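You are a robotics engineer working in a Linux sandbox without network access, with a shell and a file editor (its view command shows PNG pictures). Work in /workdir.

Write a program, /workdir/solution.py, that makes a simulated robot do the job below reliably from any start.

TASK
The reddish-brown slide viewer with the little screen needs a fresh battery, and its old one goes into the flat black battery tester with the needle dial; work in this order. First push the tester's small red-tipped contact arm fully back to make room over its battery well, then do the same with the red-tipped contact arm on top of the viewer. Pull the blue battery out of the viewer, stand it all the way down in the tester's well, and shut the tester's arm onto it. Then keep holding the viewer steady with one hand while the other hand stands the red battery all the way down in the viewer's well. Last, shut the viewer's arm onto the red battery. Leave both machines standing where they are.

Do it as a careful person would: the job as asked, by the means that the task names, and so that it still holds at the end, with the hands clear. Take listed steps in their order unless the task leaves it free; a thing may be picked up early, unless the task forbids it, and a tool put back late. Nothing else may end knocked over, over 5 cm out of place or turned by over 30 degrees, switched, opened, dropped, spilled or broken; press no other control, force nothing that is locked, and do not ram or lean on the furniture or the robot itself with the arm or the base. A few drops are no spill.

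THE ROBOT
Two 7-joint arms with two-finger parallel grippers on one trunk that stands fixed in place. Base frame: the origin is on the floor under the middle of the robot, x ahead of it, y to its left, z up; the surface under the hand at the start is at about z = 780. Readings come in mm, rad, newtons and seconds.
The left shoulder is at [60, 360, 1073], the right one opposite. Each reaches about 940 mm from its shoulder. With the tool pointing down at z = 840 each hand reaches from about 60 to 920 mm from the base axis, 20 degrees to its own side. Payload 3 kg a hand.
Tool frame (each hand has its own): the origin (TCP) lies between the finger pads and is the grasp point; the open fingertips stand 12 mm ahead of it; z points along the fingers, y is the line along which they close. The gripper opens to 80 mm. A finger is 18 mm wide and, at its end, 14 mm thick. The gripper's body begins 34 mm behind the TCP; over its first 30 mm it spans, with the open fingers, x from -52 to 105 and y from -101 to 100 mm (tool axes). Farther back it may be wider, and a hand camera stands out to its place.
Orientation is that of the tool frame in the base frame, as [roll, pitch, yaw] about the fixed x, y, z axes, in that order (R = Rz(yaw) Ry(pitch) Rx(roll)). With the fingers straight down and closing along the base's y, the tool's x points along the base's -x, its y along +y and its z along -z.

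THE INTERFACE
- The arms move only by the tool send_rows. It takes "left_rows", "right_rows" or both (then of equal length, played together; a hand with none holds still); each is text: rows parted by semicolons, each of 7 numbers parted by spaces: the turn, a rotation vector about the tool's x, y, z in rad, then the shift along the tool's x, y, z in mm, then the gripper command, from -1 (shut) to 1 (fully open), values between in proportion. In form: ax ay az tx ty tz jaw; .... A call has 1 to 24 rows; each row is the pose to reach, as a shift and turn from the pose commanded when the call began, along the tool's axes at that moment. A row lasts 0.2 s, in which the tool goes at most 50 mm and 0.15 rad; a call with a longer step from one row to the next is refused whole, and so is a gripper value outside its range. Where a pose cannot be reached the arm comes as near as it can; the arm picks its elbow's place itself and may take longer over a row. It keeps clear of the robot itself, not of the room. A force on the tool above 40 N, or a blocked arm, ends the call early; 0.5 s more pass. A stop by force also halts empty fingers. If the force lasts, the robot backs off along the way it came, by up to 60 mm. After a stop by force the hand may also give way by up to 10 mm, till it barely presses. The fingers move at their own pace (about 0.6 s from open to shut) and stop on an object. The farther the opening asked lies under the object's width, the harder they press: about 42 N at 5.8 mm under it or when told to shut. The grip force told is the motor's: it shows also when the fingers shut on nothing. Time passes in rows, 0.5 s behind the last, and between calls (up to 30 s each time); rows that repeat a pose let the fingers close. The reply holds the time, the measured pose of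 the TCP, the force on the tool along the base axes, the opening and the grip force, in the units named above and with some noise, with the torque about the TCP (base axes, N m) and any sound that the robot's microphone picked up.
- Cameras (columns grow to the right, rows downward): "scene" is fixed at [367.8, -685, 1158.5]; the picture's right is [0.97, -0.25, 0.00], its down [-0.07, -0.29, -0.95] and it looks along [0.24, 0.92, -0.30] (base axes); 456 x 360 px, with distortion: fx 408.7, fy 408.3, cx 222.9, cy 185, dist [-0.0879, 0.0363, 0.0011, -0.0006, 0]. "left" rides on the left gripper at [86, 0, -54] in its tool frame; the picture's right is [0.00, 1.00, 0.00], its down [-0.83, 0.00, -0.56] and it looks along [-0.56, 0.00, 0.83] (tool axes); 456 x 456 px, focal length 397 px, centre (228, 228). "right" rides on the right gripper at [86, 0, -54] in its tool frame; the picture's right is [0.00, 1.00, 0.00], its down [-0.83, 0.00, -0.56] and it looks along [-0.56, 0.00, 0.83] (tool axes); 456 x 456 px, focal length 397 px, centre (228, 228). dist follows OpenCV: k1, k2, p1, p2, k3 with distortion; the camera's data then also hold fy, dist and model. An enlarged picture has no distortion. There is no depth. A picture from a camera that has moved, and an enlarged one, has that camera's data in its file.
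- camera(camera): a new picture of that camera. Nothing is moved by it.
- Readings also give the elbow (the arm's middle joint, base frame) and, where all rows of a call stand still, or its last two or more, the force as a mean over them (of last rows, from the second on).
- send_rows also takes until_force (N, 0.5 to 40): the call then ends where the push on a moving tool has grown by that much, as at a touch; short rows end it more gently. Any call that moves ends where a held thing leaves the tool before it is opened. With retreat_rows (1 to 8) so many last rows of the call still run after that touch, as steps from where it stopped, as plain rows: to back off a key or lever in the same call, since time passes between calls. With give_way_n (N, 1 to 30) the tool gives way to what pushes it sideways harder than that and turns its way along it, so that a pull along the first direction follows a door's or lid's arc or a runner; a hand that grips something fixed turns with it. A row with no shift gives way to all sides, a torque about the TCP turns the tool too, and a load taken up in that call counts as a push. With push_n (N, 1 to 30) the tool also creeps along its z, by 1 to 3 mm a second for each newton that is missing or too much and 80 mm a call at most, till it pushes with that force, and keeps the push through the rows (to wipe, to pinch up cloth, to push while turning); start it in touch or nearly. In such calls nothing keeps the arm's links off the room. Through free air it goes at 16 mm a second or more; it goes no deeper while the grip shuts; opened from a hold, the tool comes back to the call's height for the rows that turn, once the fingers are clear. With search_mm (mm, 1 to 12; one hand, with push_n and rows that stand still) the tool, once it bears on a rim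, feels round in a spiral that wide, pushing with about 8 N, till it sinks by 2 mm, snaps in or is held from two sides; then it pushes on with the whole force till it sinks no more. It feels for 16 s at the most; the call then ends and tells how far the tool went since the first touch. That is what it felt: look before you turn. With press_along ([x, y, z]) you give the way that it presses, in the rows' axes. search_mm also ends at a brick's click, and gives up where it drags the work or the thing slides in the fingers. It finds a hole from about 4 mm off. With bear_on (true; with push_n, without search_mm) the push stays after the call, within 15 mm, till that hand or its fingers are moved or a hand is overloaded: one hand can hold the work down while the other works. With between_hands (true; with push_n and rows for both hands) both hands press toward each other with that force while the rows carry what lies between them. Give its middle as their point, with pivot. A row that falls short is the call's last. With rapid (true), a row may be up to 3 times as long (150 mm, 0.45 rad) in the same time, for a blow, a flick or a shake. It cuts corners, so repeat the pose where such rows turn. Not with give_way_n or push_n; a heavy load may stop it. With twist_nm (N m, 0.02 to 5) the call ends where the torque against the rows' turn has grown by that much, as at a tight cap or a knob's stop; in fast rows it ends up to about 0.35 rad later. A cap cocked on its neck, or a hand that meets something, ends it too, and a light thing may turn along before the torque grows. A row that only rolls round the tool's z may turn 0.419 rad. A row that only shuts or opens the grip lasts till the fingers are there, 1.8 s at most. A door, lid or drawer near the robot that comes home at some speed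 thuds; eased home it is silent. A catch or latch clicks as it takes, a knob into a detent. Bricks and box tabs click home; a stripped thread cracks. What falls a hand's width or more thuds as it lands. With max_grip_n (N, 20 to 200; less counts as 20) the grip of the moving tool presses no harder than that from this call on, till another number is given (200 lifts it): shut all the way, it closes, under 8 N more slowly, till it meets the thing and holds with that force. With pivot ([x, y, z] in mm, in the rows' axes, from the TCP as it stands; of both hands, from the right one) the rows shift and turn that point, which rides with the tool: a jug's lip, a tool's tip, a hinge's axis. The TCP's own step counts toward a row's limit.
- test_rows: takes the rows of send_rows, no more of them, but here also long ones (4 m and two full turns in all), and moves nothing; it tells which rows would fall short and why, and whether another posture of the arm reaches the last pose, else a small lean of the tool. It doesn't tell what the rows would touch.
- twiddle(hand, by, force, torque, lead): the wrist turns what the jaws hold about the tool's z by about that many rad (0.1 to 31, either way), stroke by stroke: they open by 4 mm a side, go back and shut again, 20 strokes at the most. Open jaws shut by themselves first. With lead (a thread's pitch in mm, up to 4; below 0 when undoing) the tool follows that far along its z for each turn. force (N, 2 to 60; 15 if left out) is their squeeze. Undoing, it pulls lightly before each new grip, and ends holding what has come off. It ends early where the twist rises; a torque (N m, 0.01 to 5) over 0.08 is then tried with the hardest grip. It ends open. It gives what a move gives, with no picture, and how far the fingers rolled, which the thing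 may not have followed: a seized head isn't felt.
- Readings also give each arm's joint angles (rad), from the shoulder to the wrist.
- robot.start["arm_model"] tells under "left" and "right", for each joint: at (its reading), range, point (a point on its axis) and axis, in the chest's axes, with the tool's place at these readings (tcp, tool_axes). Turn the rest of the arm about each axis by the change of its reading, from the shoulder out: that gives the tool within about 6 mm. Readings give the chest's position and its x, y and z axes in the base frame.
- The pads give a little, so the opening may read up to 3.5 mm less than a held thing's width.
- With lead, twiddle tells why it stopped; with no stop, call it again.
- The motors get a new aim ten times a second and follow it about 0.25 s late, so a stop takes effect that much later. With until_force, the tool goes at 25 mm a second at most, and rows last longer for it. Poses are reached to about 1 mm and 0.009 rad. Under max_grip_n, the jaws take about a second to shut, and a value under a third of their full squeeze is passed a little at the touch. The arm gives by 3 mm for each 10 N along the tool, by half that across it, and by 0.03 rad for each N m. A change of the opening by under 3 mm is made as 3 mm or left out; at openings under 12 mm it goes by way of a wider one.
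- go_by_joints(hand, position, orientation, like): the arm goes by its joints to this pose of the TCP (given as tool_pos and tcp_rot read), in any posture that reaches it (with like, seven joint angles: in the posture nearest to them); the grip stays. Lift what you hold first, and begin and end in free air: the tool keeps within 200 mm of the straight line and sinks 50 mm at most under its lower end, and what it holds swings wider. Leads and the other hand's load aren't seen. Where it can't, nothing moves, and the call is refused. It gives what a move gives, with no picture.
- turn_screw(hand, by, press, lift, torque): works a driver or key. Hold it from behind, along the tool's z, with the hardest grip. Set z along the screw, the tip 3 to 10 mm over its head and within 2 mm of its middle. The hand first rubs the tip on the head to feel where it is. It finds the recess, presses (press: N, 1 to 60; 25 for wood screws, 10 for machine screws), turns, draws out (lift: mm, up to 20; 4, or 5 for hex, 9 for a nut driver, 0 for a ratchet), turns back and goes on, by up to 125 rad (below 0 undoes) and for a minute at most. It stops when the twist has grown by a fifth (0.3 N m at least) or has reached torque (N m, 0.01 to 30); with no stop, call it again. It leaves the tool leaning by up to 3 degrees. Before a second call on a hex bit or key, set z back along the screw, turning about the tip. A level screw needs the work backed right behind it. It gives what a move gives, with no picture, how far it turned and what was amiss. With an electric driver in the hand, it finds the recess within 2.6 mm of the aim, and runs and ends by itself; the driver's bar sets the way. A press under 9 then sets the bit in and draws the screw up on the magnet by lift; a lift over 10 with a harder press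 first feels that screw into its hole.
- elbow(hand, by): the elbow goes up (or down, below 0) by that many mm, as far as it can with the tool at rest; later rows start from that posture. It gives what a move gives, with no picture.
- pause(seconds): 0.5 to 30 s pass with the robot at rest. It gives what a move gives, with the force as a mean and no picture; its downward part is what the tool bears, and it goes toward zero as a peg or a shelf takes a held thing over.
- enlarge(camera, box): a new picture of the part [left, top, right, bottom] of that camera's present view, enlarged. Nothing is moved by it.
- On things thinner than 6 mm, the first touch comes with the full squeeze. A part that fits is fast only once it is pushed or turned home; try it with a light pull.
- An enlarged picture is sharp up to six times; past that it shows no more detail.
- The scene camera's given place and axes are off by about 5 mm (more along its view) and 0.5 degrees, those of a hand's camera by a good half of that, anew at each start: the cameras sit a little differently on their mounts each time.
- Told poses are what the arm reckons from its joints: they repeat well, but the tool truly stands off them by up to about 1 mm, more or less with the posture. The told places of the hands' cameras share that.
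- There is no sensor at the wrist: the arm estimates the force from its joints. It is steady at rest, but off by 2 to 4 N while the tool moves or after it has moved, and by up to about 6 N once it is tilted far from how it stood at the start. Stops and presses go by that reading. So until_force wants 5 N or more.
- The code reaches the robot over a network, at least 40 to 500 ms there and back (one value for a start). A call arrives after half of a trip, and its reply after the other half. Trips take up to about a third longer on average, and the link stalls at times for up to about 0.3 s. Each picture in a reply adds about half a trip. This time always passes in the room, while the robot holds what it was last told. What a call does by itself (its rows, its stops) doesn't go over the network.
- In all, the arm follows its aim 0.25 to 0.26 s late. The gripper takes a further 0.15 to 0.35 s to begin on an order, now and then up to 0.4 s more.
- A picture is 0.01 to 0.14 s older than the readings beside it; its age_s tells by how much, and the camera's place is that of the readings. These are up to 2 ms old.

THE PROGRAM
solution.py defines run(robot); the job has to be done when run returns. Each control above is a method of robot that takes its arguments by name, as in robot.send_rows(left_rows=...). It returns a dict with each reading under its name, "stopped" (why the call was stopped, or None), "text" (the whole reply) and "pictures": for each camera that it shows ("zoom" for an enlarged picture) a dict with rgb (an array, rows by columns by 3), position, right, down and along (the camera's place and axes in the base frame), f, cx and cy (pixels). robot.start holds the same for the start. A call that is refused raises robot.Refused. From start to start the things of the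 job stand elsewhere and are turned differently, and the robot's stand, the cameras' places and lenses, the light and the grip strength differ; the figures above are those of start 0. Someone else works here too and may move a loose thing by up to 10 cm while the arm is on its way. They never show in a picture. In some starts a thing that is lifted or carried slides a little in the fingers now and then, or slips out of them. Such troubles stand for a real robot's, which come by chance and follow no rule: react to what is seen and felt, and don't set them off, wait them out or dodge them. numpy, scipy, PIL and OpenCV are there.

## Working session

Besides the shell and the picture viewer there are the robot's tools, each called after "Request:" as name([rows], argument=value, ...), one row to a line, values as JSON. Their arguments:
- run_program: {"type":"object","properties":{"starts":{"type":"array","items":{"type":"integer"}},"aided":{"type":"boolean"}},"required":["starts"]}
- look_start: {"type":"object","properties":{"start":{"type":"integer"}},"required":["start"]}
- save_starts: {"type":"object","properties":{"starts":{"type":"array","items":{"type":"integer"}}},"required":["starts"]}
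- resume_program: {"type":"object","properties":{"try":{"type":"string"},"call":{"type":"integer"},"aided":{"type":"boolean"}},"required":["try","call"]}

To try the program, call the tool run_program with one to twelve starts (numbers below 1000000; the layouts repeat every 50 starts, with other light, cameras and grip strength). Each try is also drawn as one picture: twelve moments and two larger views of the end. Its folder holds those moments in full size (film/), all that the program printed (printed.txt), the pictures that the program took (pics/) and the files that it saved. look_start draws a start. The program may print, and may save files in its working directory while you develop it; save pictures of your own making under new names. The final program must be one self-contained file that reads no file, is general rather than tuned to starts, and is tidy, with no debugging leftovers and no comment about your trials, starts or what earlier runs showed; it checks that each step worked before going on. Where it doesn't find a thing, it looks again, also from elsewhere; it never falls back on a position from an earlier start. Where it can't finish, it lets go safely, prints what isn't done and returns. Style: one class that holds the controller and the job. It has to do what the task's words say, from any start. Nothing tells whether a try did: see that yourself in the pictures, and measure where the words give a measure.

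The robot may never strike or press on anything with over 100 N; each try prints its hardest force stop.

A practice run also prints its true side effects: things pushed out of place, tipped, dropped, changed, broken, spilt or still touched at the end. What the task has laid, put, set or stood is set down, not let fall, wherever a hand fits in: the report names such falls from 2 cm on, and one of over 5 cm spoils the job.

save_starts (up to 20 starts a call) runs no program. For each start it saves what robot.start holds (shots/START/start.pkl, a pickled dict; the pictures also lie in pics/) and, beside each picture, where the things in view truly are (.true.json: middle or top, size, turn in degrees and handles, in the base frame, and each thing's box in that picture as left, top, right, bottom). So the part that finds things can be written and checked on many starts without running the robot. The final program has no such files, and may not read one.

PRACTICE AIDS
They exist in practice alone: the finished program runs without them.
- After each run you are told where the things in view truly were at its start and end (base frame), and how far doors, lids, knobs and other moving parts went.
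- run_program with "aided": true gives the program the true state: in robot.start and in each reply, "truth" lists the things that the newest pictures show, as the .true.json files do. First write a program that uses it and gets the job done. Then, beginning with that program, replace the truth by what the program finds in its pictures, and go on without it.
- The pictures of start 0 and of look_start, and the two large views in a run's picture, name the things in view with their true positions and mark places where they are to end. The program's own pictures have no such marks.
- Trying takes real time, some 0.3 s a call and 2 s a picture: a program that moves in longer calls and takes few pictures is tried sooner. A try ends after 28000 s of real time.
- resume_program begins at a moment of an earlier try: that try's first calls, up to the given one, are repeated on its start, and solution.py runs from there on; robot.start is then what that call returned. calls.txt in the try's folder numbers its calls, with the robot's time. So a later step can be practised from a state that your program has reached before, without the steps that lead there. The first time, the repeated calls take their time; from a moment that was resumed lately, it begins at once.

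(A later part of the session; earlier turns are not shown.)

```bash
cd /workdir && sed -n 420,860p solution.py
```

```text
        ways = self.feasible(hand, turns, np.stack([places + 50 * UP, places], 1), costs,
                             lambda owner, part: (owner, part) == (name, "body"), 0.2 * effort ** 0.7)
        return [dict(way, name=name) for way in ways]

    def push_place(self, name, turn, angle, anchor, spot, opening):
        """TCP at which the shut fingertips meet the arm, their anchor over spot (all in the machine frame)."""
        axes = arm_axes(angle)
        away = axes[2] * (-1 if opening else 1)
        place = hinge(name) + np.r_[spot, 0] @ axes - anchor
        surface = ARM_SURFACE * [1, 1, 0 if opening else 1] + [0, 0, 0.5]
        starts, way = (hinge(name) + surface @ axes - place) @ turn, away @ turn + 1e-9
        bounds = (np.array([[-9, -14, -12], [9, 14, 12]])[:, None] - starts) / way
        enter, leave = bounds.min(0).max(1), bounds.max(0).min(1)
        return place - away * enter[enter < leave].min()

    def opening_path(self, name, turn):
        """TCP places that bring a fingertip corner under the arm's tip and carry it back to its stop."""
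        corners = FINGER_END @ turn.T
        anchor = corners[np.argmax(corners[:, 1] + corners[:, 2])]
        outward = -turn[:, 2] * [1, 1, 0] / np.hypot(*turn[:2, 2])
        bearing = np.degrees(np.arctan2(outward[0], -outward[1]))
        offset = np.interp(abs(bearing), [0, 20, 45, 70, 90], [14, 9, 6.5, 4.5, 3])
        sweep = []
        for angle in np.linspace(self.angle[name], ARM_OPEN + 0.06, 10):
            deeper = 3 * np.clip(angle / 0.4, 0, 1)
            spot = (np.sign(bearing) * (offset - deeper), 36 - deeper)
            sweep.append(self.push_place(name, turn, angle, anchor, spot, True))
        entry = sweep[0] - 6 * arm_axes(self.angle[name])[2]
        entry[2] = max(entry[2], TOP[name] + 3 - corners[:, 2].min())
        aside = entry + 14 * outward
        return np.array([aside + 65 * UP - 15 * turn[:, 2], aside, entry] + sweep[1:])

    def shutting_path(self, name, turn):
        """TCP places that bring the fingertips behind the arm and carry it down onto the battery."""
        corners = FINGER_END @ turn.T
        weights = np.exp(-(corners[:, 1] + corners[:, 2]) / 4)
        anchor = weights @ corners / weights.sum()
        sweep = [self.push_place(name, turn, angle, anchor, (0, 32 + 3 * np.cos(angle)), False)
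                 for angle in np.linspace(self.angle[name], ARM_SHUT, 10)]
        behind = sweep[0] + 7 * arm_axes(self.angle[name])[2]
        return np.array([behind + 50 * UP, behind + 20 * UP, behind] + sweep[1:])

    def ways_to_swing(self, name, opening, effort):
        """Ways for either hand to push the contact arm open or shut."""
        origin, axes = self.frame(name)
        leans = (0.45, 1.05) if opening else (0.03, 0.7)
        bearing, lean = self.random.uniform((-2.1, leans[0]), (2.1, leans[1]), (100 * effort, 2)).T
        spin = self.random.choice([0, np.pi], len(lean))
        local = attitude(bearing - np.pi / 2, lean, spin)
        make = self.opening_path if opening else self.shutting_path
        paths = origin + np.array([make(name, turn) for turn in local]) @ axes.T
        costs = 4 * (spin == 0) + 8 * np.abs(lean - (0.7 if opening else 0.25))
        return [way for hand in HANDS for way in self.feasible(
            hand, axes @ local, paths[:, [0, 1, 2, 5, 8, 11]], costs,
            lambda owner, part: owner == name and part != "control", 0.15 * effort ** 0.7)]

    def ways_at_well(self, name, effort):
        """Ways to have the fingers round the head of a battery that stands in the well; the carried one, if any."""
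        origin, axes = self.frame(name)
        carrier, grips = self.carrier(), GRIPS
        if carrier:
            foot, axis = self.carried[carrier]
            if -foot @ axis < GRIP_HEIGHT - 4:
                return []
            lean = np.arctan2(axis[0], -axis[2])
            grips = np.array([(lean, np.pi), (-lean, 0)])
        grips = np.tile(grips, (90 * effort // len(grips), 1))
        lean, spin = grips.T
        skew = self.random.uniform(-0.44, 0.44, len(grips))
        turns = axes @ attitude(skew - np.pi / 2, lean, spin)
        places = origin + FLOOR[name] * UP - (turns @ foot if carrier else grip_offset(turns))
        costs = 25 * skew ** 2 + 8 * np.abs(lean - 0.25) + 2 * (spin == 0)
        ways = [way for hand in ([carrier] if carrier else HANDS) for way in self.feasible(
            hand, turns, from_above(places), costs, lambda owner, part: owner == name and part != "control",
            0.15 * effort ** 0.7, CELL_GAP, grip=grips)]
        return self.nearby(ways) if carrier else ways

    def ways_to_pick(self, colour, effort):
        """Ways to grip a loose battery so that it can be stood up, else laid down or at least moved to free room."""
        pose = self.loose[colour]
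        foot, axis = cell_ends(pose)

        def touched(owner, part):
            return owner in (colour, "table")

        if not lies(pose):
            grips = np.tile(GRIPS if axis[2] > 0 else np.vstack([GRIPS[:4], *[TIPPING_GRIPS] * 3]), (40 * effort, 1))
            turns = attitude(self.random.uniform(0, 2 * np.pi, len(grips)), *grips.T)
            places = pose[:3] - CELL_LENGTH / 2 * UP - grip_offset(turns)
            costs = 50.0 * (axis[2] < 0) * (grips[:, 0] < TIPPING_GRIPS[:, 0].min())
            gaps = self.random.choice([40, 56], len(grips))
        else:
            skew, lean, spin, along, costs = np.vstack([self.random.uniform(low, high, (count * effort, 5))
                                                        for low, high, count in LYING_GRIPS]).T
            grips = np.c_[lean, np.pi * np.round(spin)]
            turns, places = attitude(pose[3] + skew, *grips.T), foot + np.outer(along, axis) + 4 * UP
            costs = costs + 30 * np.sin(2 * skew) ** 2 + 15 * np.abs(skew)
            askew = np.abs(skew) + self.random.uniform(0, 0.3, len(skew))
            gaps = np.array([40, 56, 72])[np.digitize(askew, (0.2, 0.75))]
        sightlines = np.linspace(pose[:3], places + turns @ CAMERA_PLACE, 7, axis=1)[:, 1:]
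        costs, ways = costs + 6 * (gaps == 40) + 25 * (self.room_gaps(sightlines, np.zeros(6), touched) < 8), []
        for gap in np.unique(gaps):
            mine = gaps == gap
            ways += [dict(way, gap=gap) for hand in HANDS for way in self.feasible(
                hand, turns[mine], from_above(places[mine]), costs[mine], touched, 0.1 * effort, gap, grip=grips[mine])]
        return ways

    def ways_to_set_down(self, hand):
        """Ways to put the carried battery on a free patch of the table, as near upright as the grip allows."""
        foot, axis = self.carried[hand]
        x, y, heading = self.random.uniform((450, -250, 0), (620, 250, 2 * np.pi), (1000, 3)).T
        crosswise, lean = abs(axis[1]) > 0.5, np.arctan2(axis[0], -axis[2])
        tilts = self.random.choice([np.pi / 2] if crosswise else [0, np.pi / 2, np.pi], len(x))
        turns = attitude(heading, 0 if crosswise else lean - np.copysign(tilts, lean), np.pi)
        spots = np.c_[x, y, TABLE + rest_height(tilts)]
        room = self.room_gaps(spots[:, None], np.zeros(1), lambda owner, part: owner == "table")
        costs = 0.02 * np.abs(y) + 0.3 * np.maximum(120 - room, 0) + 32 * tilts + 8 * (turns @ axis)[:, 0]
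        paths = from_above(spots - turns @ (foot + axis * CELL_LENGTH / 2))
        return cheapest(self.nearby(self.feasible(hand, turns, paths, costs, lambda owner, part: owner == "table",
                                                  0.15, 72, tilt=tilts)))

    def pair_up(self, name, ways_for):
        """The best of the ways together with a hold of the other hand that leaves it room, or (None, None)."""
        best, chosen = np.inf, (None, None)
        for effort in (1, 5):
            holds = {}
            for way in cheapest(ways_for(effort)):
                if way["cost"] >= best:
                    break
                hand = OTHER[way["hand"]]
                if hand not in holds:
                    holds[hand] = self.ways_to_hold(name, hand, effort) + [self.holding] * self.holds(hand, name)
                options = [hold for hold in holds[hand] if hold["cost"] + way["cost"] < best]
                if not options:
                    continue
                centres, radii = np.stack([hold["balls"][-1] for hold in options]), options[0]["radii"]
                near = np.flatnonzero(ball_gaps(centres[:, ::4], radii[::4], way["balls"][-1], way["radii"]) > 8)
                for i, gap in zip(near, ball_gaps(centres[near], radii, way["balls"], way["radii"])):
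                    cost = way["cost"] + options[i]["cost"] + max(28 - gap, 0)
                    if gap > 8 and cost < best:
                        best, chosen = cost, (way, options[i])
            if best < 22:
                break
        return chosen

    # ---------------------------------------------------------------- moving

    def tool(self, hand):
        return (np.array(self.state[hand + "_tool_pos"], float),
                Rotation.from_euler("xyz", self.state[hand + "_tcp_rot"]).as_matrix())

    def joints(self, hand):
        return np.array(self.state[hand + "_joint angles"], float)

    def carrier(self):
        return next((hand for hand in HANDS if self.carried[hand]), None)

    def holds(self, hand, name=None):
        """Whether the hand bears on a machine, or on the one named."""
        return bool(self.holding) and self.holding["hand"] == hand and name in (None, self.holding["name"])

    def settle_aim(self, hand, reply, place, turn):
        """Keep track of the commanded pose, from which the next rows count. True if the hand got there."""
        self.state = reply
        for side in HANDS:
            if reply[side + "_gripper_width"] < 1.5 * CELL_RADIUS:
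                self.carried[side] = None
        reached, axes = self.tool(hand)
        twist = Rotation.from_matrix(axes.T @ turn).magnitude()
        arrived = not reply["stopped"] and np.linalg.norm(reached - place) < 2.5 and twist < 0.03
        self.aim[hand] = (place, turn) if arrived else (reached, axes)
        return arrived

    def follow(self, hand, places, step=40.0, jaw=None, linger=0, **options):
        """Move through the places in straight lines, at most step mm a row. True if the hand got there."""
        start, turn = self.aim[hand]
        self.jaw[hand] = self.jaw[hand] if jaw is None else jaw
        points = [start]
        for place, most in zip(places, np.resize(step, len(places))):
            count = max(1, int(np.ceil(np.linalg.norm(place - points[-1]) / most)))
            points += list(np.linspace(points[-1], place, count + 1)[1:])
        points = points[1:] + [points[-1]] * linger
        for first in range(0, len(points), 24):
            start, axes = self.aim[hand]
            part = points[first:first + 24]
            twist = Rotation.from_matrix(axes.T @ turn).as_rotvec()
            rows = ";".join(" ".join(f"{value:.4f}" for value in (*twist, *((point - start) @ axes), self.jaw[hand]))
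                            for point in part)
            arrived = self.settle_aim(hand, self.robot.send_rows(**{hand + "_rows": rows}, **options), part[-1], turn)
            if self.state["stopped"]:
                return False
        return arrived

    def rise(self, hand, height):
        """Take the tool straight up to a height, slowly at first."""
        place = self.aim[hand][0]
        lift = max(height - place[2], 0)
        return self.follow(hand, place + np.outer([0.4, 1], UP) * lift, step=[9, 25])

    def set_jaw(self, hand, gap):
        if self.jaw[hand] != gap / 40 - 1:
            self.follow(hand, [], jaw=gap / 40 - 1, linger=1)

    def gaps(self, hand, postures):
        """For each posture, the gap to the room and the gap to the other arm."""
        centres, radii = self.present_balls(hand, postures)
        return np.c_[self.room_gaps(centres, radii), ball_gaps(centres, radii, *self.present_balls(OTHER[hand]))]

    def lifted(self, hand, joints, lifts):
        """The postures with the tool so much higher."""
        _, _, places, turns = self.forward(hand, joints)
        return self.reach(hand, places + np.outer(lifts, UP), turns, joints)[0]

    def route(self, hand, goal):
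        """Postures to pass on a free way to the goal posture, or None: straight there, in an arch, or round about."""
        ends = np.array([self.joints(hand), goal])
        end_gaps = self.gaps(hand, ends)
        if end_gaps[1].min() < 1:
            return None

        def free_part(a, b):
            postures = np.linspace(a, b, 3 + int(np.abs(b - a).max() / 0.05))
            from_ends = np.abs(postures[:, None] - ends).max(2)[..., None]
            wanted = np.minimum(28, (end_gaps - 3 + 25 * from_ends).min(1))
            free = np.r_[True, (self.gaps(hand, postures) > wanted).all(1)[1:], False]
            return postures[free.argmin() - 1], free[:-1].all()

        arches = ([ends[0], *self.lifted(hand, ends, [lift, lift]), goal] for lift in (0, 40, 80, 130))
        passed = next((arch for arch in arches if all(free_part(a, b)[1] for a, b in zip(arch, arch[1:]))), None)
        passed, stops = passed or self.detour(hand, ends, free_part), []
        while len(passed) > 1:
            last = next(i for i in range(len(passed) - 1, 0, -1) if i == 1 or free_part(passed[0], passed[i])[1])
            passed = passed[last:]
            stops.append(passed[0])
        return stops or None

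    def detour(self, hand, ends, free_part):
        """Postures that join the two ends, if any are found; a random tree grows from each till they meet."""
        chain, trees = self.chain[hand], ([[ends[0]]], [[ends[1]]])

        def grow(tree, target):
            branch = min(tree, key=lambda branch: np.linalg.norm(branch[-1] - target))
            posture, arrived = free_part(branch[-1], target)
            if arrived or np.abs(posture - branch[-1]).max() > 0:
                tree.append(branch + [posture])
            return arrived

        for turn in range(500):
            near, far = trees[turn % 2], trees[1 - turn % 2]
            tip = near[self.random.integers(len(near))][-1]
            target = tip + self.random.uniform(0, 0.6) * (self.rest[hand] - tip) + self.random.normal(0, 0.15, 7)
            grow(near, np.clip(target, chain["low"], chain["high"]))
            if grow(far, near[-1][-1]):
                return trees[0][-1] + trees[1][-1][::-1]
        return []

    def hop(self, hand, goal, pose=None):
        """Go to the posture straight in joint space; by halves if the tool would stray or the robot refuses."""
        start = self.joints(hand)
        _, _, places, turns = self.forward(hand, np.linspace(start, goal, 11))
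        stray = np.linalg.norm(places - np.linspace(places[0], places[-1], 11), axis=1).max()
        if stray < 170 and places[:, 2].min() > places[[0, -1], 2].min() - 35:
            place, turn = pose or (places[-1], turns[-1])
            try:
                reply = self.robot.go_by_joints(hand=hand, position=place.tolist(), like=goal.tolist(),
                                                orientation=Rotation.from_matrix(turn).as_euler("xyz").tolist())
                return self.settle_aim(hand, reply, place, turn)
            except self.robot.Refused:
                if np.abs(goal - start).max() < 0.5:
                    return False
        return self.hop(hand, (start + goal) / 2) and self.hop(hand, goal, pose)

    def go(self, hand, goal, pose=None):
        stops = self.route(hand, goal)
        return stops is not None and all(self.hop(hand, stop) for stop in stops[:-1]) and self.hop(hand, goal, pose)

    def park(self, hand):
        """Take the arm to its own side, the other one first if that one bars the way."""
        if np.abs(self.joints(hand) - self.rest[hand]).max() < 0.2 or self.go(hand, self.rest[hand]):
            return True
        other = OTHER[hand]
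        return not self.holds(other) and self.go(other, self.rest[other]) and self.go(hand, self.rest[hand])

    def take_up(self, way):
        """Bring the hand to the start of a way; an idle other arm that is near or in the way is sent aside."""
        hand, other, pose = way["hand"], OTHER[way["hand"]], (way["path"][0], way["turn"])
        gap = ball_gaps(way["balls"], way["radii"], *self.present_balls(other)).min()
        if self.holds(other):
            return self.go(hand, way["joints"], pose)
        if self.carried[other]:
            roomy = gap > 6
        else:
            roomy = min(gap, self.gaps(hand, np.linspace(self.joints(hand), way["joints"], 10))[1:, 1].min()) > 30
        return roomy and self.go(hand, way["joints"], pose) or self.park(other) and self.go(hand, way["joints"], pose)

    def hold(self, way):
        """Press one hand's fingertips on a machine's top and leave them bearing on it."""
        hand, name = way["hand"], way["name"]
        self.set_jaw(hand, 0)
        spot = way["path"][-1] - self.machine[name][:3]
        if not (self.take_up(way) and self.check_machine(self.view(hand), name)):
            return False
        spot = spot + self.machine[name][:3]
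        self.holding = dict(way, cost=0)
        self.follow(hand, [spot + 20 * UP], step=30)
        self.follow(hand, [spot + 5 * UP, spot - 5 * UP], step=[5, 1.5], until_force=7)
        if abs(self.tool(hand)[0][2] - spot[2]) > 3.5:
            return False
        self.follow(hand, [], linger=4, push_n=HOLD_FORCE, bear_on=True, press_along=(-way["turn"][2]).tolist())
        self.holding["balls"] = self.present_balls(hand)[0]
        return self.still_held()

    def still_held(self):
        return bool(self.holding) and self.state[self.holding["hand"] + "_wrist_force"][2] > 0.4 * HOLD_FORCE

    def let_go(self):
        """Lift the hand that bears on a machine, as far as the other arm leaves room."""
        if self.holding:
            hand, self.holding = self.holding["hand"], None
            self.aim[hand], lifts = self.tool(hand), np.array([20, 30, 40, 50])
            gaps = self.gaps(hand, self.lifted(hand, np.tile(self.joints(hand), (4, 1)), lifts))[:, 1]
            self.rise(hand, self.aim[hand][0][2] + lifts[np.argmax(np.minimum(gaps, 12) + lifts / 100)])

    # ---------------------------------------------------------------- seeing

    def view(self, hand):
        """A picture of the hand's camera, with the camera's told place and the arms that may be in its way."""
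        picture = self.robot.camera(camera=hand)["pictures"][hand]
        rgb, place = picture["rgb"].astype("f4"), np.array(picture["position"])
        balls = [self.balls(side, self.joints(side)[None], self.state[side + "_gripper_width"]) for side in HANDS]
        centres, radii = np.vstack([b[0][0] for b in balls]), np.hstack([b[1] for b in balls])
        apart = (np.linalg.norm(centres - place, axis=1) > radii) & (radii > 5)
        return dict(hand=hand, rgb=rgb, logs=np.log(rgb + 10), place=place, centres=centres[apart], radii=radii[apart],
                    boxes=self.hand_boxes("left") + self.hand_boxes("right"),
                    axes=np.stack([picture[key] for key in ("right", "down", "along")], 1),
                    f=picture["f"], middle=np.array([picture["cx"], picture["cy"]]) - 0.5)

    def eye(self, view, mount=None):
        """The camera's place and axes, corrected by how it sits on its mount."""
        mount = self.mount[view["hand"]] if mount is None else mount
        return view["place"] + view["axes"] @ mount[:3], view["axes"] @ Rotation.from_rotvec(mount[3:]).as_matrix()

    def pixels(self, view, points, mount=None):
        place, axes = self.eye(view, mount)
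        local = (points - place) @ axes
        return view["middle"] + view["f"] * local[..., :2] / np.maximum(local[..., 2:], 1)

    def in_sight(self, view, points, own):
        """Which points lie in the picture with nothing before them; own names the boxes that they belong to."""
        rays = self.eye(view)[0] - points
        clear = (np.abs(self.pixels(view, points) - view["middle"]) < view["middle"] - 5).all(1)
        for owner, part, origin, axes, low, high in view["boxes"] + self.boxes():
            if not own(owner, part):
                bounds = (np.array([low, high])[:, None] - (points - origin) @ axes) / (rays @ axes + 1e-9)
                clear &= bounds.max(0).min(1) < np.maximum(bounds.min(0).max(1), 0.01)
        offsets = view["centres"] - points[:, None]
        nearest = np.clip(offsets @ rays[..., None] / (rays * rays).sum(1)[:, None, None], 0, 1) * rays[:, None]
        return clear & (np.linalg.norm(offsets - nearest, axis=2) > 0.9 * view["radii"]).all(1)

    def scan(self, view, figure, guesses, shifts, width):
        """The guesses, best first, each shifted so that its figure lies on edges to within width mm."""
        width = max(1.2, width * view["f"] / np.linalg.norm(guesses[0][:3] - view["place"]))
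        soft, scores = cv2.GaussianBlur(view["logs"], (0, 0), 0.6 * width), []
        for guess in guesses:
            lines = figure(guess)
            middles, lefts = across(self.pixels(view, lines[:, :2] + shifts[:, None, None]))
            rise = sample(soft, middles + width * lefts) - sample(soft, middles - width * lefts)
            scores.append(np.tanh((rise * lines[:, 2]).sum(-1) / 0.5).mean(1))
        order = np.argsort(-np.max(scores, 1))
        return [np.r_[guesses[i][:3] + shifts[scores[i].argmax()], guesses[i][3:]] for i in order]

    def match(self, view, lines, reach):
        """For each stroke the nearest clear edge within reach pixels: its pixel, normal, trust and greatest trust."""
        ends = self.pixels(view, lines[:, :2])
        middles, lefts = across(ends)
        steps = np.arange(-reach - 2, reach + 2.1, 0.5)
        rgb = sum(sample(view["rgb"], (k * ends[:, :1] + (1 - k) * ends[:, 1:]) + steps[:, None] * lefts[:, None])
                  for k in (0.25, 0.5, 0.75)) / 3
        signal = (rgb / (rgb.mean(1, keepdims=True) + 10) * lines[:, None, 2]).sum(-1)
        rise = 6 * gaussian_filter1d(signal, 1.8, order=1, mode="nearest")
        before, at, after = rise[:, :-2], rise[:, 1:-1], rise[:, 2:]
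        merit = np.tanh(at / 0.3) * ((at >= before) & (at > after)) * np.exp(-(steps[1:-1] / reach) ** 2 / 2)
        rows, best = np.arange(len(lines)), merit.argmax(1)
        before, at, after = before[rows, best], at[rows, best], after[rows, best]
        offsets = steps[best + 1] + np.clip(0.25 * (after - before) / (2 * at - before - after + 1e-9), -0.5, 0.5)
        worth = np.clip(np.linalg.norm(ends[:, 1] - ends[:, 0], axis=1) / 2.5, 0, 1)
        trust = worth * np.clip((at - 0.08) / 0.15, 0, 1) * (merit.max(1) > 0)
        return middles + offsets[:, None] * lefts, lefts, trust, worth

    def refine(self, view, figure, pose, prior, spread, own):
        """Fit a figure to the picture's edges. Gives its pose, how much of it shows and the share that fits."""
        shown = self.in_sight(view, figure(pose)[:, :2].mean(1), own)
        if not shown.any():
            return dict(UNSEEN, pose=pose)
        scale = view["f"] / np.linalg.norm(pose[:3] - view["place"])

        def misfits(pose, mount=None):
            return ((self.pixels(view, figure(pose)[shown, :2].mean(1), mount) - targets) * lefts).sum(1)

        for reach in (2.0 + 1.5 * scale, 2.0 + 0.5 * scale, 2.0):
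            targets, lefts, trust, worth = self.match(view, figure(pose)[shown], round(reach))
            pose = solve(misfits, trust, pose, prior, np.array(spread, float), reach / 2)
        good = trust * (np.abs(misfits(pose)) < 0.7 + 0.15 * scale)
        return dict(pose=pose, shown=worth.sum(), share=good.sum() / max(worth.sum(), 1),
                    misfits=misfits, trust=good, mask=shown)

    def sight_machine(self, view, name, near, slack=0.6):
        """Fit the marks on a machine's top to the picture, near a pose; at_well counts the well's fitting strokes."""
        coarse, fine = top_figure(name, 6), top_figure(name, 3)
        guesses = near + np.outer(np.linspace(-0.1, 0.1, 7), [0, 0, 0, 1])
        stride = 1.35 + slack / 4
        pose = self.scan(view, lambda pose: placed(coarse, pose[:3], about_z(pose[3])), guesses,
                         stride * combinations(range(-6, 7), range(-6, 7), [0]), 0.85 * stride)[0]
        known, self.machine = self.machine, dict(self.machine, **{name: pose})
        fit = self.refine(view, lambda pose: placed(fine, pose[:3], about_z(pose[3])), pose,
                          np.r_[near[:2], TABLE, near[3]], (4, 4, slack, 0.06),
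                          lambda owner, part: (owner, part) == (name, "body"))
        self.machine = known
        return dict(fit, at_well=fit["shown"] and fit["trust"] @ (fine[fit["mask"], 0, 0] > -20))

    def level(self, view, height):
        """A grid over the table at some height, the picture's colours there, and which of them it shows."""
        xs, ys = np.arange(300, 900, GRID), np.arange(-600, 520, GRID)
        grid = combinations(xs, ys, [TABLE + height]).reshape(len(xs), len(ys), 3)
        pixels = self.pixels(view, grid)
        inside = (np.abs(pixels - view["middle"]) < view["middle"]).all(-1)
        return grid, sample(view["logs"], pixels), inside

    def seek_machine(self, view, name):
        """The best fit of a machine anywhere in the picture and turned any way."""
        grid, logs, inside = self.level(view, TOP[name])
        if not inside.any():
            return UNSEEN
        logs = (logs - np.median(logs[inside], axis=0)) * inside[..., None]
        slopes = np.array(np.gradient(cv2.GaussianBlur(logs.mean(-1), (0, 0), 0.8)), "f4")
        slopes /= np.hypot(*slopes) + 0.08
        middle, yaws, scores = np.array([-35, -22, TOP[name]]), np.radians(np.arange(-180, 180, 4)), []
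        marks = placed(top_figure(name, 2), -middle, np.eye(3))
        for yaw in yaws:
            lines = placed(marks, 0, about_z(yaw))
            middles, rights = across(lines[:, :2, :2] / GRID)
```

```bash
cd /workdir && sed -n 860,1329p solution.py
```

```text
            middles, rights = across(lines[:, :2, :2] / GRID)
            kernel = np.zeros((71, 71, 2), "f4")
            np.add.at(kernel, tuple(np.rint(middles + 35).astype(int).T), -rights * lines[:, 2, :1])
            scores.append(sum(cv2.filter2D(slopes[k], -1, kernel[..., k]) for k in (0, 1)))
        scores, fits = np.array(scores) * (cv2.GaussianBlur(logs @ PAINT[name], (0, 0), 2) > 0.25), []
        for _ in range(4):
            turn, row, column = np.unravel_index(scores.argmax(), scores.shape)
            scores[:, max(row - 4, 0):row + 5, max(column - 4, 0):column + 5] = -np.inf
            pose = np.r_[grid[row, column] - about_z(yaws[turn]) @ middle, yaws[turn]]
            fits.append(self.sight_machine(view, name, pose, 4))
        fits = [fit for fit in fits if fit["at_well"] > 8]
        return max(fits, key=lambda fit: fit["share"] * min(fit["shown"], 40), default=UNSEEN)

    def fit_mount(self, hand, name, fits):
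        """Find how the camera sits on its mount from fits of one machine in pictures from all round."""
        def misfits(values):
            return np.concatenate([fit["misfits"](np.r_[values[:2], TABLE, values[2]], values[3:]) for fit in fits])

        prior = np.r_[fits[0]["pose"][[0, 1, 3]], np.zeros(6)]
        values, spread = prior, np.array([10, 10, 0.1, 3, 3, 4, 0.006, 0.006, 0.006])
        for tolerance in (50, 3, 1):
            values = solve(misfits, np.concatenate([fit["trust"] for fit in fits]), values, prior, spread, tolerance)
        self.machine[name], self.mount[hand] = np.r_[values[:2], TABLE, values[2]], values[3:]

    def sight_arm(self, view, name):
        """Fit the red tip of a machine's contact arm to the picture; the pose's last value is the arm's angle."""
        origin, axes = self.frame(name)

        def corners(pose):
            return pose[:3] + TIP_CORNERS @ arm_axes(pose[3]) @ axes.T

        def outline(pose):
            hull = cv2.convexHull(self.pixels(view, corners(pose)).astype("f4"), clockwise=True, returnPoints=False)
            return np.append(hull, hull[0])

        guesses = [np.r_[origin + axes @ hinge(name), angle] for angle in np.radians(np.arange(-2, 104, 1.5))]
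        pose = self.scan(view, lambda pose: strokes(corners(pose)[outline(pose)], TINT["red"], 2), guesses,
                         np.zeros((1, 3)), 0.7)[0]
        lines = strokes(TIP_CORNERS[outline(pose)], TINT["red"], 2)
        fit = self.refine(view, lambda pose: placed(lines, pose[:3], axes @ arm_axes(pose[3]).T), pose, pose,
                          (0.1, 0.1, 0.1, 0.1), lambda owner, part: (owner, part) == (name, "arm"))
        tips = self.pixels(view, np.array([corners(fit["pose"] + [0, 0, 0, turn]).mean(0) for turn in (0, 0.05)]))
        return dict(fit, telling=np.linalg.norm(tips[1] - tips[0]))

    def sight_cell(self, view, colour, guesses, shifts, spread, owner=None, tries=1):
        """Fit a battery to the picture, starting from the likeliest of the guesses and shifts."""
        eye = self.eye(view)[0]

        def figure(pose):
            return cell_figure(colour, pose, eye)

        def own(whose, part):
            return part == "cell" and whose in (colour, owner)

        poses = self.scan(view, figure, guesses, shifts, 1.2)[:tries]
        return max((self.refine(view, figure, pose, pose, spread, own) for pose in poses), key=lambda fit: fit["share"])

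    def sight_loose(self, view, colour, near):
        """Fit a battery that lies close to a pose, or stands there on either end."""
        steps, lying = np.arange(-12, 12.1, 1.5), lies(near)
        guesses = near + np.outer(np.linspace(-0.3, 0.3, 7), [0, 0, 0, 1, 0]) if lying else [near, upended(near)]
        return self.sight_cell(view, colour, guesses, combinations(steps, steps, [0]), (4, 4, 0.5, 0.1 * lying, 0),
                               tries=2)

    def sight_in_well(self, view, colour, name):
        steps = np.arange(-2, 2.1, 1)
        return self.sight_cell(view, colour, [cell_pose(self.frame(name)[0] + FLOOR[name] * UP, UP)],
                               combinations(steps, steps, [0]), (1, 1, 0.5, 0, 0), name)

    def sight_load(self, view, colour):
        """Fit the battery in the camera's own hand, where it may have slid and turned, or be upside down."""
        tcp, turn = self.tool(view["hand"])
        foot, axis = np.array(self.carried[view["hand"]]) @ turn.T
        ahead = np.cross(turn[:, 1], UP)
        heading, tilt, guesses = np.arctan2(ahead[1], ahead[0]), np.arctan2(axis @ ahead, axis[2]), []
        for angle in np.linspace(-0.5, 0.5, 21):
            middle = Rotation.from_rotvec(angle * turn[:, 1]).apply(foot + axis * CELL_LENGTH / 2)
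            guesses.append(np.r_[tcp + middle, heading, tilt + angle])
        steps, axes = np.arange(-2, 2.1, 1), [ahead, UP, turn[:, 1]]
        shifts = combinations(steps, steps, steps) @ axes
        kept = self.sight_cell(view, colour, guesses[10:11], shifts, (1, 1, 1, 0, 0.001), view["hand"])
        shifts = combinations(np.arange(-9, 9.1, 1.2), np.arange(-12, 6.1, 1.5), steps[1:-1]) @ axes
        guesses.append(upended(guesses[10]))
        slid = self.sight_cell(view, colour, guesses, shifts, (3, 3, 3, 0, 0.1), view["hand"], tries=8)
        return slid if (slid["share"] - kept["share"]) * slid["shown"] > 6 else kept

    def support(self, place):
        """The height above the table of what lies beneath a place."""
        for name in self.machine:
            origin, axes = self.frame(name)
            local = ((place - origin) @ axes)[:2]
            if (local > BODY[name][0][:2]).all() and (local < BODY[name][1][:2]).all():
                return TOP[name]
        return 0.0

    def patches(self, view, tint, height, count):
        """The places at some height where small patches stand out most by a tint."""
        grid, logs, inside = self.level(view, height)
        raised = cv2.morphologyEx(cv2.GaussianBlur(logs @ tint, (0, 0), 1), cv2.MORPH_TOPHAT, np.ones((19, 19)))
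        amount, spots = cv2.GaussianBlur(np.clip(raised - 0.1, 0, 0.5), (0, 0), 2.5) * inside, []
        while amount.max() > 0.04 and len(spots) < count:
            spots.append(grid.reshape(-1, 3)[amount.argmax()])
            amount[np.linalg.norm(grid - spots[-1], axis=-1) < 28] = 0
        return spots

    def vividness(self, view, colour, pose):
        """By how much the near side of a battery's label outdoes its silver top in the colour's tint."""
        foot, axis = cell_ends(pose)
        near = np.cross(axis, np.cross(self.eye(view)[0] - foot, axis))
        label = foot + CELL_RADIUS * near / np.linalg.norm(near) + np.outer(np.arange(8, 34, 2), axis)
        top = foot + GRIP_HEIGHT * axis * (axis[2] > -0.5)
        tints = sample(view["logs"], self.pixels(view, np.vstack([label, top]))) @ TINT[colour]
        return np.percentile(tints[:-1], 70) - tints[-1]

    def seek_cell(self, view, colour):
        """The best fit of a battery that stands or lies anywhere on the table or on a machine."""
        eye, fits = self.eye(view)[0], []
        shifts = combinations(range(-15, 16, 2), range(-15, 16, 2), [0])
        labels, caps = self.patches(view, TINT[colour], 18, 8), self.patches(view, SILVER, CAP, 8)
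        for number, spot in enumerate(labels + caps):
            for height in (0, *TOP.values()):
                x, y, z = spot + (eye - spot) * height / (eye - spot)[2]
                if self.support(np.array([x, y, z])) == height:
                    standing = [np.array([x, y, TABLE + height + CELL_LENGTH / 2, 0, tilt]) for tilt in (0, np.pi)]
                    lying = [np.array([x, y, TABLE + height + CELL_RADIUS, heading, np.pi / 2])
                             for heading in np.radians(np.arange(0, 360, 12))]
                    fits += [self.sight_cell(view, colour, guesses, shifts, (4, 4, 1.5, turn, 0))
                             for guesses, turn in ((standing, 0), (lying, 0.1))[:1 + (number < len(labels))]]
        fits = [fit for fit in fits if self.vividness(view, colour, fit["pose"]) > VIVID[colour]]
        return max(fits, key=lambda fit: fit["share"] * min(fit["shown"], 35), default=UNSEEN)

    # ---------------------------------------------------------------- looking

    def face(self, name, lean, hands=HANDS, sector=ALL_ROUND):
        """Point a hand and its camera at a machine from a sector of the machine's frame. Gives the hand, or None."""
        origin, axes = self.frame(name)
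        heading, extra = self.random.uniform((sector[0], -0.4), (sector[1], 0.4), (100, 2)).T
        turns = axes @ attitude(heading, lean + extra, 0)
        places = origin + axes @ [-25, -8, TOP[name]] - 130 * turns[:, :, 2]
        ways = [way for hand in hands for way in self.feasible(
            hand, turns, places[:, None], 25 * np.abs(extra), lambda owner, part: False, 0.1, 80)]
        return next((way["hand"] for way in cheapest(self.nearby(ways))[:4] if self.take_up(way)), None)

    def overlook(self, hand, x, y):
        """Hold the hand's camera high above a place on the table, looking straight down."""
        swivel = np.linspace(-1.5, 1.5, 7)
        turns = attitude(np.pi + swivel, CAMERA_TILT, np.pi)
        places = np.array([x, y, TABLE + 480]) - turns @ CAMERA_PLACE
        ways = self.feasible(hand, turns, places[:, None], 18 * np.abs(swivel), lambda owner, part: False, 0, 80)
        return any(self.take_up(way) for way in ways[:2])

    def looks(self):
        """Pictures from where the hands are, from over each open and empty well, and from high above the table."""
        self.let_go()
        yield from map(self.view, HANDS)
        for name in list(self.machine):
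            hand = self.is_open(name) and not self.loaded[name] and self.face(name, 0.2)
            if hand:
                yield self.view(hand)
        for hand, x, y in LOOKOUTS:
            if self.overlook(hand, x, y):
                yield self.view(hand)

    def find_machines(self, *names):
        missing = list(names)
        for view in self.looks():
            for name in missing.copy():
                fit = self.seek_machine(view, name)
                if trusted(fit, 40, 0.75):
                    self.machine[name] = np.r_[fit["pose"][:2], TABLE, fit["pose"][3]]
                    missing.remove(name)
            if not missing:
                return
        raise RuntimeError(f"the {missing[0]} is nowhere to be seen")

    def find_cell(self, colour):
        for view in self.looks():
            for name in self.machine:
                if self.is_open(name) and not self.loaded[name] and self.in_well(view, colour, name):
                    self.loaded[name] = colour
                    return
            fit = self.seek_cell(view, colour)
            if trusted(fit, 30, 0.62):
                self.loose[colour] = fit["pose"]
                return
        raise RuntimeError(f"the {colour} battery is nowhere to be seen")

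    def calibrate(self, hand):
        """Roll the hand above a machine and work out from three pictures how its camera is mounted."""
        low, high = self.chain[hand]["low"][6], self.chain[hand]["high"][6]
        for name in ("tester", "tester", "viewer", "viewer"):
            if self.face(name, 0, [hand]):
                posture, fits = self.joints(hand), []
                rolls = (low + high) / 2 + np.array([-1.9, 0, 1.9])
                for roll in rolls if posture[6] < rolls[1] else rolls[::-1]:
                    way = np.r_[posture[:6], roll]
                    if self.go(hand, way) or self.park(OTHER[hand]) and self.go(hand, way):
                        fits.append(self.sight_machine(self.view(hand), name, self.machine[name], 4))
                if sum(trusted(fit, 40) for fit in fits) == 3:
                    return self.fit_mount(hand, name, fits)
                self.find_machines(name)
        raise RuntimeError(f"the {hand} camera gets no clear view of either machine")

    def check_machine(self, view, name):
        """Correct the machine's pose by the picture. False if it has moved so that plans have to be made anew."""
        known = self.machine[name]
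        way = self.eye(view)[0] - known[:3] - TOP[name] * UP
        if way[2] < 0.45 * np.linalg.norm(way):
            return True
        fit = self.sight_machine(view, name, known)
        if fit["shown"] < 20:
            return True
        if not trusted(fit, 20):
            self.find_machines(name)
            return False
        self.machine[name] = fit["pose"]
        return np.linalg.norm(fit["pose"][:2] - known[:2]) < 8 and abs(fit["pose"][3] - known[3]) < 0.08

    def check_arm(self, hand, name):
        """Read the contact arm's angle from a picture that shows it well, from one side after another if need be."""
        for sector in (None, *ARM_SECTORS):
            if sector:
                self.let_go()
                hand = self.face(name, 0.5, sector=sector) or hand
            view = self.view(hand)
            if self.check_machine(view, name):
                fit = self.sight_arm(view, name)
                if trusted(fit, 10, 0.45) and fit["telling"] > 2.5:
                    self.angle[name] = fit["pose"][3]
                    return
        raise RuntimeError(f"the {name}'s contact arm can't be made out")

    def check_load(self, view, colour, tilt=0.05):
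        """Correct the carried battery's place in the hand by the picture. True if it is there and upright."""
        hand = view["hand"]
        if not self.carried[hand]:
            return False
        fit = self.sight_load(view, colour)
        tcp, turn = self.tool(hand)
        if trusted(fit, 35, 0.45):
            foot, axis = cell_ends(fit["pose"])
            self.carried[hand] = ((foot - tcp) @ turn, axis @ turn)
        return turn[2] @ self.carried[hand][1] > np.cos(tilt)

    def in_well(self, view, colour, name):
        return trusted(self.sight_in_well(view, colour, name), 12, 0.45)

    def is_open(self, name):
        return self.angle[name] > ARM_OPEN - 0.028

    def is_shut(self, name):
        return self.angle[name] < ARM_SHUT + 0.04

    # ---------------------------------------------------------------- the job

    def engage(self, name, ways_for, gap, steady=True):
        """Bring a hand to the start of one of the ways, with the other one holding the machine steady, or None."""
        if not (steady and self.still_held()):
            self.let_go()
        way, hold = self.pair_up(name, ways_for) if steady else (next(iter(cheapest(ways_for(2))), None), None)
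        if hold is not self.holding:
            self.let_go()
        if way and self.carried[way["hand"]] and hold is not self.holding:
            self.take_up(way)
            if not self.carrier():
                return None
        if way and (hold is self.holding or self.hold(hold)):
            if not self.carried[way["hand"]]:
                self.set_jaw(way["hand"], gap)
            if np.linalg.norm(self.joints(way["hand"]) - way["joints"]) < 0.05 or self.take_up(way):
                return way
        self.let_go()
        return None

    def swing(self, name, opening):
        """Push the machine's contact arm fully back, or shut it onto the battery, harder with each attempt."""
        presses = 0
        for _ in range(8):
            way = self.engage(name, lambda effort: self.ways_to_swing(name, opening, effort), 0)
            if not (way and self.check_machine(self.view(way["hand"]), name)):
                continue
            hand, (origin, axes) = way["hand"], self.frame(name)
            path = origin + (self.opening_path if opening else self.shutting_path)(name, axes.T @ way["turn"]) @ axes.T
            onward = axes @ (arm_axes(ARM_OPEN)[2] if opening else -UP)
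            depth, force = (1 + 2 * presses, 8) if opening else (8 + 3 * presses, 14 + 7 * presses)
            if self.follow(hand, path[1:-1], step=[30, 6] + [9] * 8):
                self.follow(hand, [path[-1] + depth * onward], step=2, until_force=force)
                presses = min(presses + 1, 2)
            back = self.aim[hand][0] - 10 * onward
            self.follow(hand, [back, back + (20 if opening else 40) * UP - 25 * way["turn"][:, 2]], step=[10, 30])
            self.angle[name] = ARM_OPEN if opening else ARM_SHUT
            self.check_arm(hand, name)
            if (self.is_open if opening else self.is_shut)(name):
                self.angle[name] = ARM_OPEN if opening else ARM_SHUT
                return
        raise RuntimeError(f"the {name}'s contact arm would not {'open' if opening else 'shut'}")

    def grasp(self, hand, pose, height):
        """Close the fingers on the battery at a pose and lift it to a height."""
        self.set_jaw(hand, 0)
        (tcp, turn), width = self.tool(hand), self.state[hand + "_gripper_width"]
        if width > 1.5 * CELL_RADIUS:
            squared = np.array([1, 0, 1] if width < 3 * CELL_RADIUS else [0, 1, 0]) * (cell_ends(pose)[1] @ turn)
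            axis = squared / np.linalg.norm(squared)
            self.carried[hand] = ((pose[:3] - tcp) @ turn * [1, 0, 1] - axis * CELL_LENGTH / 2, axis)
        if not self.rise(hand, height):
            self.rise(hand, height)

    def release(self, hand, gap, height):
        self.carried[hand] = None
        self.set_jaw(hand, gap)
        self.rise(hand, height)

    def pull(self, source, name):
        """Take the battery out of one machine's well, with a grip that suits the named machine too."""
        onward = self.ways_at_well(name, 2)
        way = self.engage(source, lambda effort: favour(self.ways_at_well(source, effort), onward), CELL_GAP)
        if way and self.check_machine(self.view(way["hand"]), source):
            hand, foot = way["hand"], self.frame(source)[0] + FLOOR[source] * UP
            place = foot - grip_offset(way["turn"])
            self.follow(hand, [place + 70 * UP, place + 30 * UP], step=25)
            if self.follow(hand, [place], step=5, until_force=10):
                self.grasp(hand, cell_pose(foot, UP), way["path"][0, 2])
            else:
                self.rise(hand, way["path"][0, 2])
            self.loaded[source] = None

    def pick(self, colour, name):
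        """Take up a loose battery, with a grip that suits the named machine, watching it on the way down."""
        self.let_go()
        pose, ways = self.loose[colour], self.ways_to_pick(colour, 1) or self.ways_to_pick(colour, 4)
        if pose[4] < 1:
            goal, _ = self.pair_up(name, lambda effort: favour(self.ways_at_well(name, effort), ways))
            ways = favour(ways, [goal] if goal else [])
        if not ways:
            self.loose.pop(colour)
            return
        way = cheapest(ways)[0]
        hand, height = way["hand"], way["path"][0, 2]
        self.set_jaw(hand, way["gap"])
        if not self.take_up(way):
            return
        for above in (32, 0, None):
            fit = self.sight_loose(self.view(hand), colour, self.loose[colour])
            if not trusted(fit, 20, 0.4):
                self.loose.pop(colour)
                break
            self.loose[colour] = fit["pose"]
            place = way["path"][-1] + fit["pose"][:3] - pose[:3]
            if np.linalg.norm(fit["pose"][:3] - pose[:3]) > 12 or np.abs(fit["pose"] - pose)[3:].max() > 0.15:
                break
            if above is None:
                if np.linalg.norm(place - self.tool(hand)[0]) < 5:
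                    return self.grasp(hand, self.loose.pop(colour), height)
            elif not self.follow(hand, [place + above * UP], step=5, until_force=10):
                break
        self.rise(hand, height)

    def set_down(self, hand, colour):
        """Put the carried battery on a free patch of the table."""
        self.let_go()
        for _ in range(5):
            way = next(iter(self.ways_to_set_down(hand)), None) if self.carried[hand] else None
            if not (way and self.take_up(way) and self.carried[hand]):
                continue
            if way["tilt"] or self.check_load(self.view(hand), colour, 0.12):
                (place, turn), (foot, axis) = self.aim[hand], self.carried[hand]
                pose, rest = cell_pose(place + turn @ foot, turn @ axis), TABLE + rest_height(way["tilt"])
                self.follow(hand, place + np.outer(rest - pose[2] + [8, -5], UP), step=[5, 2], until_force=7)
                self.loose[colour] = np.r_[pose[:2], rest, pose[3], way["tilt"]]
                return self.release(hand, self.state[hand + "_gripper_width"] + 22, place[2])

    def lower(self, hand, colour, name):
        """Stand the carried battery all the way down in the well beneath it and let go; on the rim, try aside."""
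        height, depth = self.aim[hand][0][2], TOP[name] - FLOOR[name]

        def seat():
            origin, axes = self.frame(name)
            foot, axis = self.carried[hand]
            return origin + axes @ nudge + (FLOOR[name] + 10) * UP - self.aim[hand][1] @ (foot + 10 * axis)

        for nudge in NUDGES:
            view = self.view(hand)
            if not (self.check_machine(view, name) and self.check_load(view, colour)):
                return False
            place = seat()
            above = self.follow(hand, place + np.outer([78, depth + 6], UP), step=5, until_force=8)
            if above and self.check_load(self.view(hand), colour) and (name == "tester" or self.still_held()):
                if np.linalg.norm(seat() - place) > 1.2:
                    place = seat()
                self.follow(hand, place + np.outer([depth + 4, depth - 4, 4, -4], UP), step=[3, 2, 5, 2], until_force=7)
                if self.carried[hand] and self.tool(hand)[0][2] < place[2] + 6:
                    self.release(hand, CELL_GAP, height)
                    return True
            self.rise(hand, height)
            if not above or name == "viewer" and not self.still_held():
                return False
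        return False

    def insert(self, hand, colour, name):
        """Stand the carried battery in the machine's well; if that fails, on the table, to be gripped afresh."""
        for _ in range(4):
            if not self.carried[hand]:
                return False
            way = self.engage(name, lambda effort: self.ways_at_well(name, effort), 0, name == "viewer")
            if way and self.lower(hand, colour, name):
                view, self.loaded[name] = self.view(hand), colour
                if not (self.check_machine(view, name) and self.in_well(view, colour, name)):
                    self.loaded[name] = None
                    self.find_cell(colour)
                return self.loaded[name] == colour
        self.set_down(hand, colour)
        if not self.carrier():
            self.check_arm(hand, name)
            if not self.is_open(name):
                self.swing(name, True)
        return False

    def bring(self, colour, name):
        """Get a battery from wherever it is into the machine's well."""
        for _ in range(20):
            source = next((source for source in self.loaded if self.loaded[source] == colour), None)
            if self.carrier():
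                if self.insert(self.carrier(), colour, name):
                    return
            elif source:
                self.pull(source, name)
            elif colour in self.loose:
                self.pick(colour, name)
            else:
                self.find_cell(colour)
        raise RuntimeError(f"the {colour} battery would not go into the {name}")

    def survey(self):
        self.find_machines("viewer", "tester")
        self.find_cell("red")
        for hand in HANDS:
            self.calibrate(hand)
        for _ in range(3):
            hand = self.face("viewer", 0)
            if hand and self.check_machine(self.view(hand), "viewer"):
                break

    def stand_clear(self, colour):
        """Put down what is still carried and take both hands away."""
        self.let_go()
        if self.carrier():
            self.set_down(self.carrier(), colour)
        for hand in sorted(HANDS, key=lambda hand: -self.tool(hand)[0][2]):
            self.park(hand)

    def work(self):
        steps = [("find the machines and the red battery", self.survey),
                 ("push the tester's contact arm back", lambda: self.swing("tester", True)),
                 ("push the viewer's contact arm back", lambda: self.swing("viewer", True)),
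                 ("move the blue battery into the tester", lambda: self.bring("blue", "tester")),
                 ("shut the tester's contact arm", lambda: self.swing("tester", False)),
                 ("stand the red battery in the viewer", lambda: self.bring("red", "viewer")),
                 ("shut the viewer's contact arm", lambda: self.swing("viewer", False))]
        try:
            while steps:
                steps[0][1]()
                steps.pop(0)
        except (RuntimeError, self.robot.Refused) as trouble:
            print(f"Stopped: {trouble}. Not done: {'; '.join(words for words, _ in steps)}.")
        self.stand_clear("red" if self.loaded["tester"] else "blue")


def run(robot):
    BatterySwap(robot).work()
```

```bash
cd /workdir && ls src && for f in src/*.py; do echo "== $f: head"; head -2 $f | cat -A | cut -c1-90; echo "   tail"; tail -2 $f | cat -A | cut -c1-90; done
```

```text
00_head.py
10_kin.py
20_plan.py
30_move.py
40_see.py
50_look.py
60_job.py
90_run.py
== src/00_head.py: head
"""Move a slide viewer's old battery into a battery tester and give the viewer a fresh one
$
   tail
$
$
== src/10_kin.py: head
class BatterySwap:$
    """The controller of both arms and the job that they do.$
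   tail
$
$
== src/20_plan.py: head
    # ---------------------------------------------------------------- planning$
$
   tail
        return chosen$
$
== src/30_move.py: head
    # ---------------------------------------------------------------- moving$
$
   tail
            self.rise(hand, self.aim[hand][0][2] + lifts[np.argmax(np.minimum(gaps, 12) + 
$
== src/40_see.py: head
    # ---------------------------------------------------------------- seeing$
$
   tail
        return max(fits, key=lambda fit: fit["share"] * min(fit["shown"], 35), default=UNS
$
== src/50_look.py: head
    # ---------------------------------------------------------------- looking$
$
   tail
        return self.angle[name] < ARM_SHUT + 0.04$
$
== src/60_job.py: head
    # ---------------------------------------------------------------- the job$
$
   tail
            print(f"Stopped: {trouble}. Not done: {'; '.join(words for words, _ in steps)}
        self.stand_clear("red" if self.loaded["tester"] else "blue")$
== src/90_run.py: head
$
$
   tail
def run(robot):$
    BatterySwap(robot).work()$
```

```bash
cd /workdir && python3 - <<'E'
p='src/10_kin.py'
s=open(p).read().rstrip('\n')+'\n\n'
open(p,'w').write(s)
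E
./mk.sh && cp -r src src_v7 && cp solution.py dev/solution_032.py && python3 -c "import ast;ast.parse(open('solution.py').read())" && grep -n -i "truth\|pickle\|open(" solution.py | grep -v "is_open\|def " ; awk 'length>120' solution.py | wc -l; ls runs | sed 's/.*start//' | sort -n | uniq | tr '\n' ' '
```

```text
0
0 1 2 3 4 5 6 7 8 9 10 15 16 20 22 23 24 25 39 40 41 42 43 44 45 46 47 48 49 53 54 55 56 57 58 59 61 62 63 64 65 66 67 68 69 70 71 72 73 74 75 76 77 78 79 80 81 82 83 84 85 86 87 88 89 90 92 93 94 97 98 100 101 102 105 110 111 112 118 119 120 122 124 127 128 130 131 135 137 139 
```

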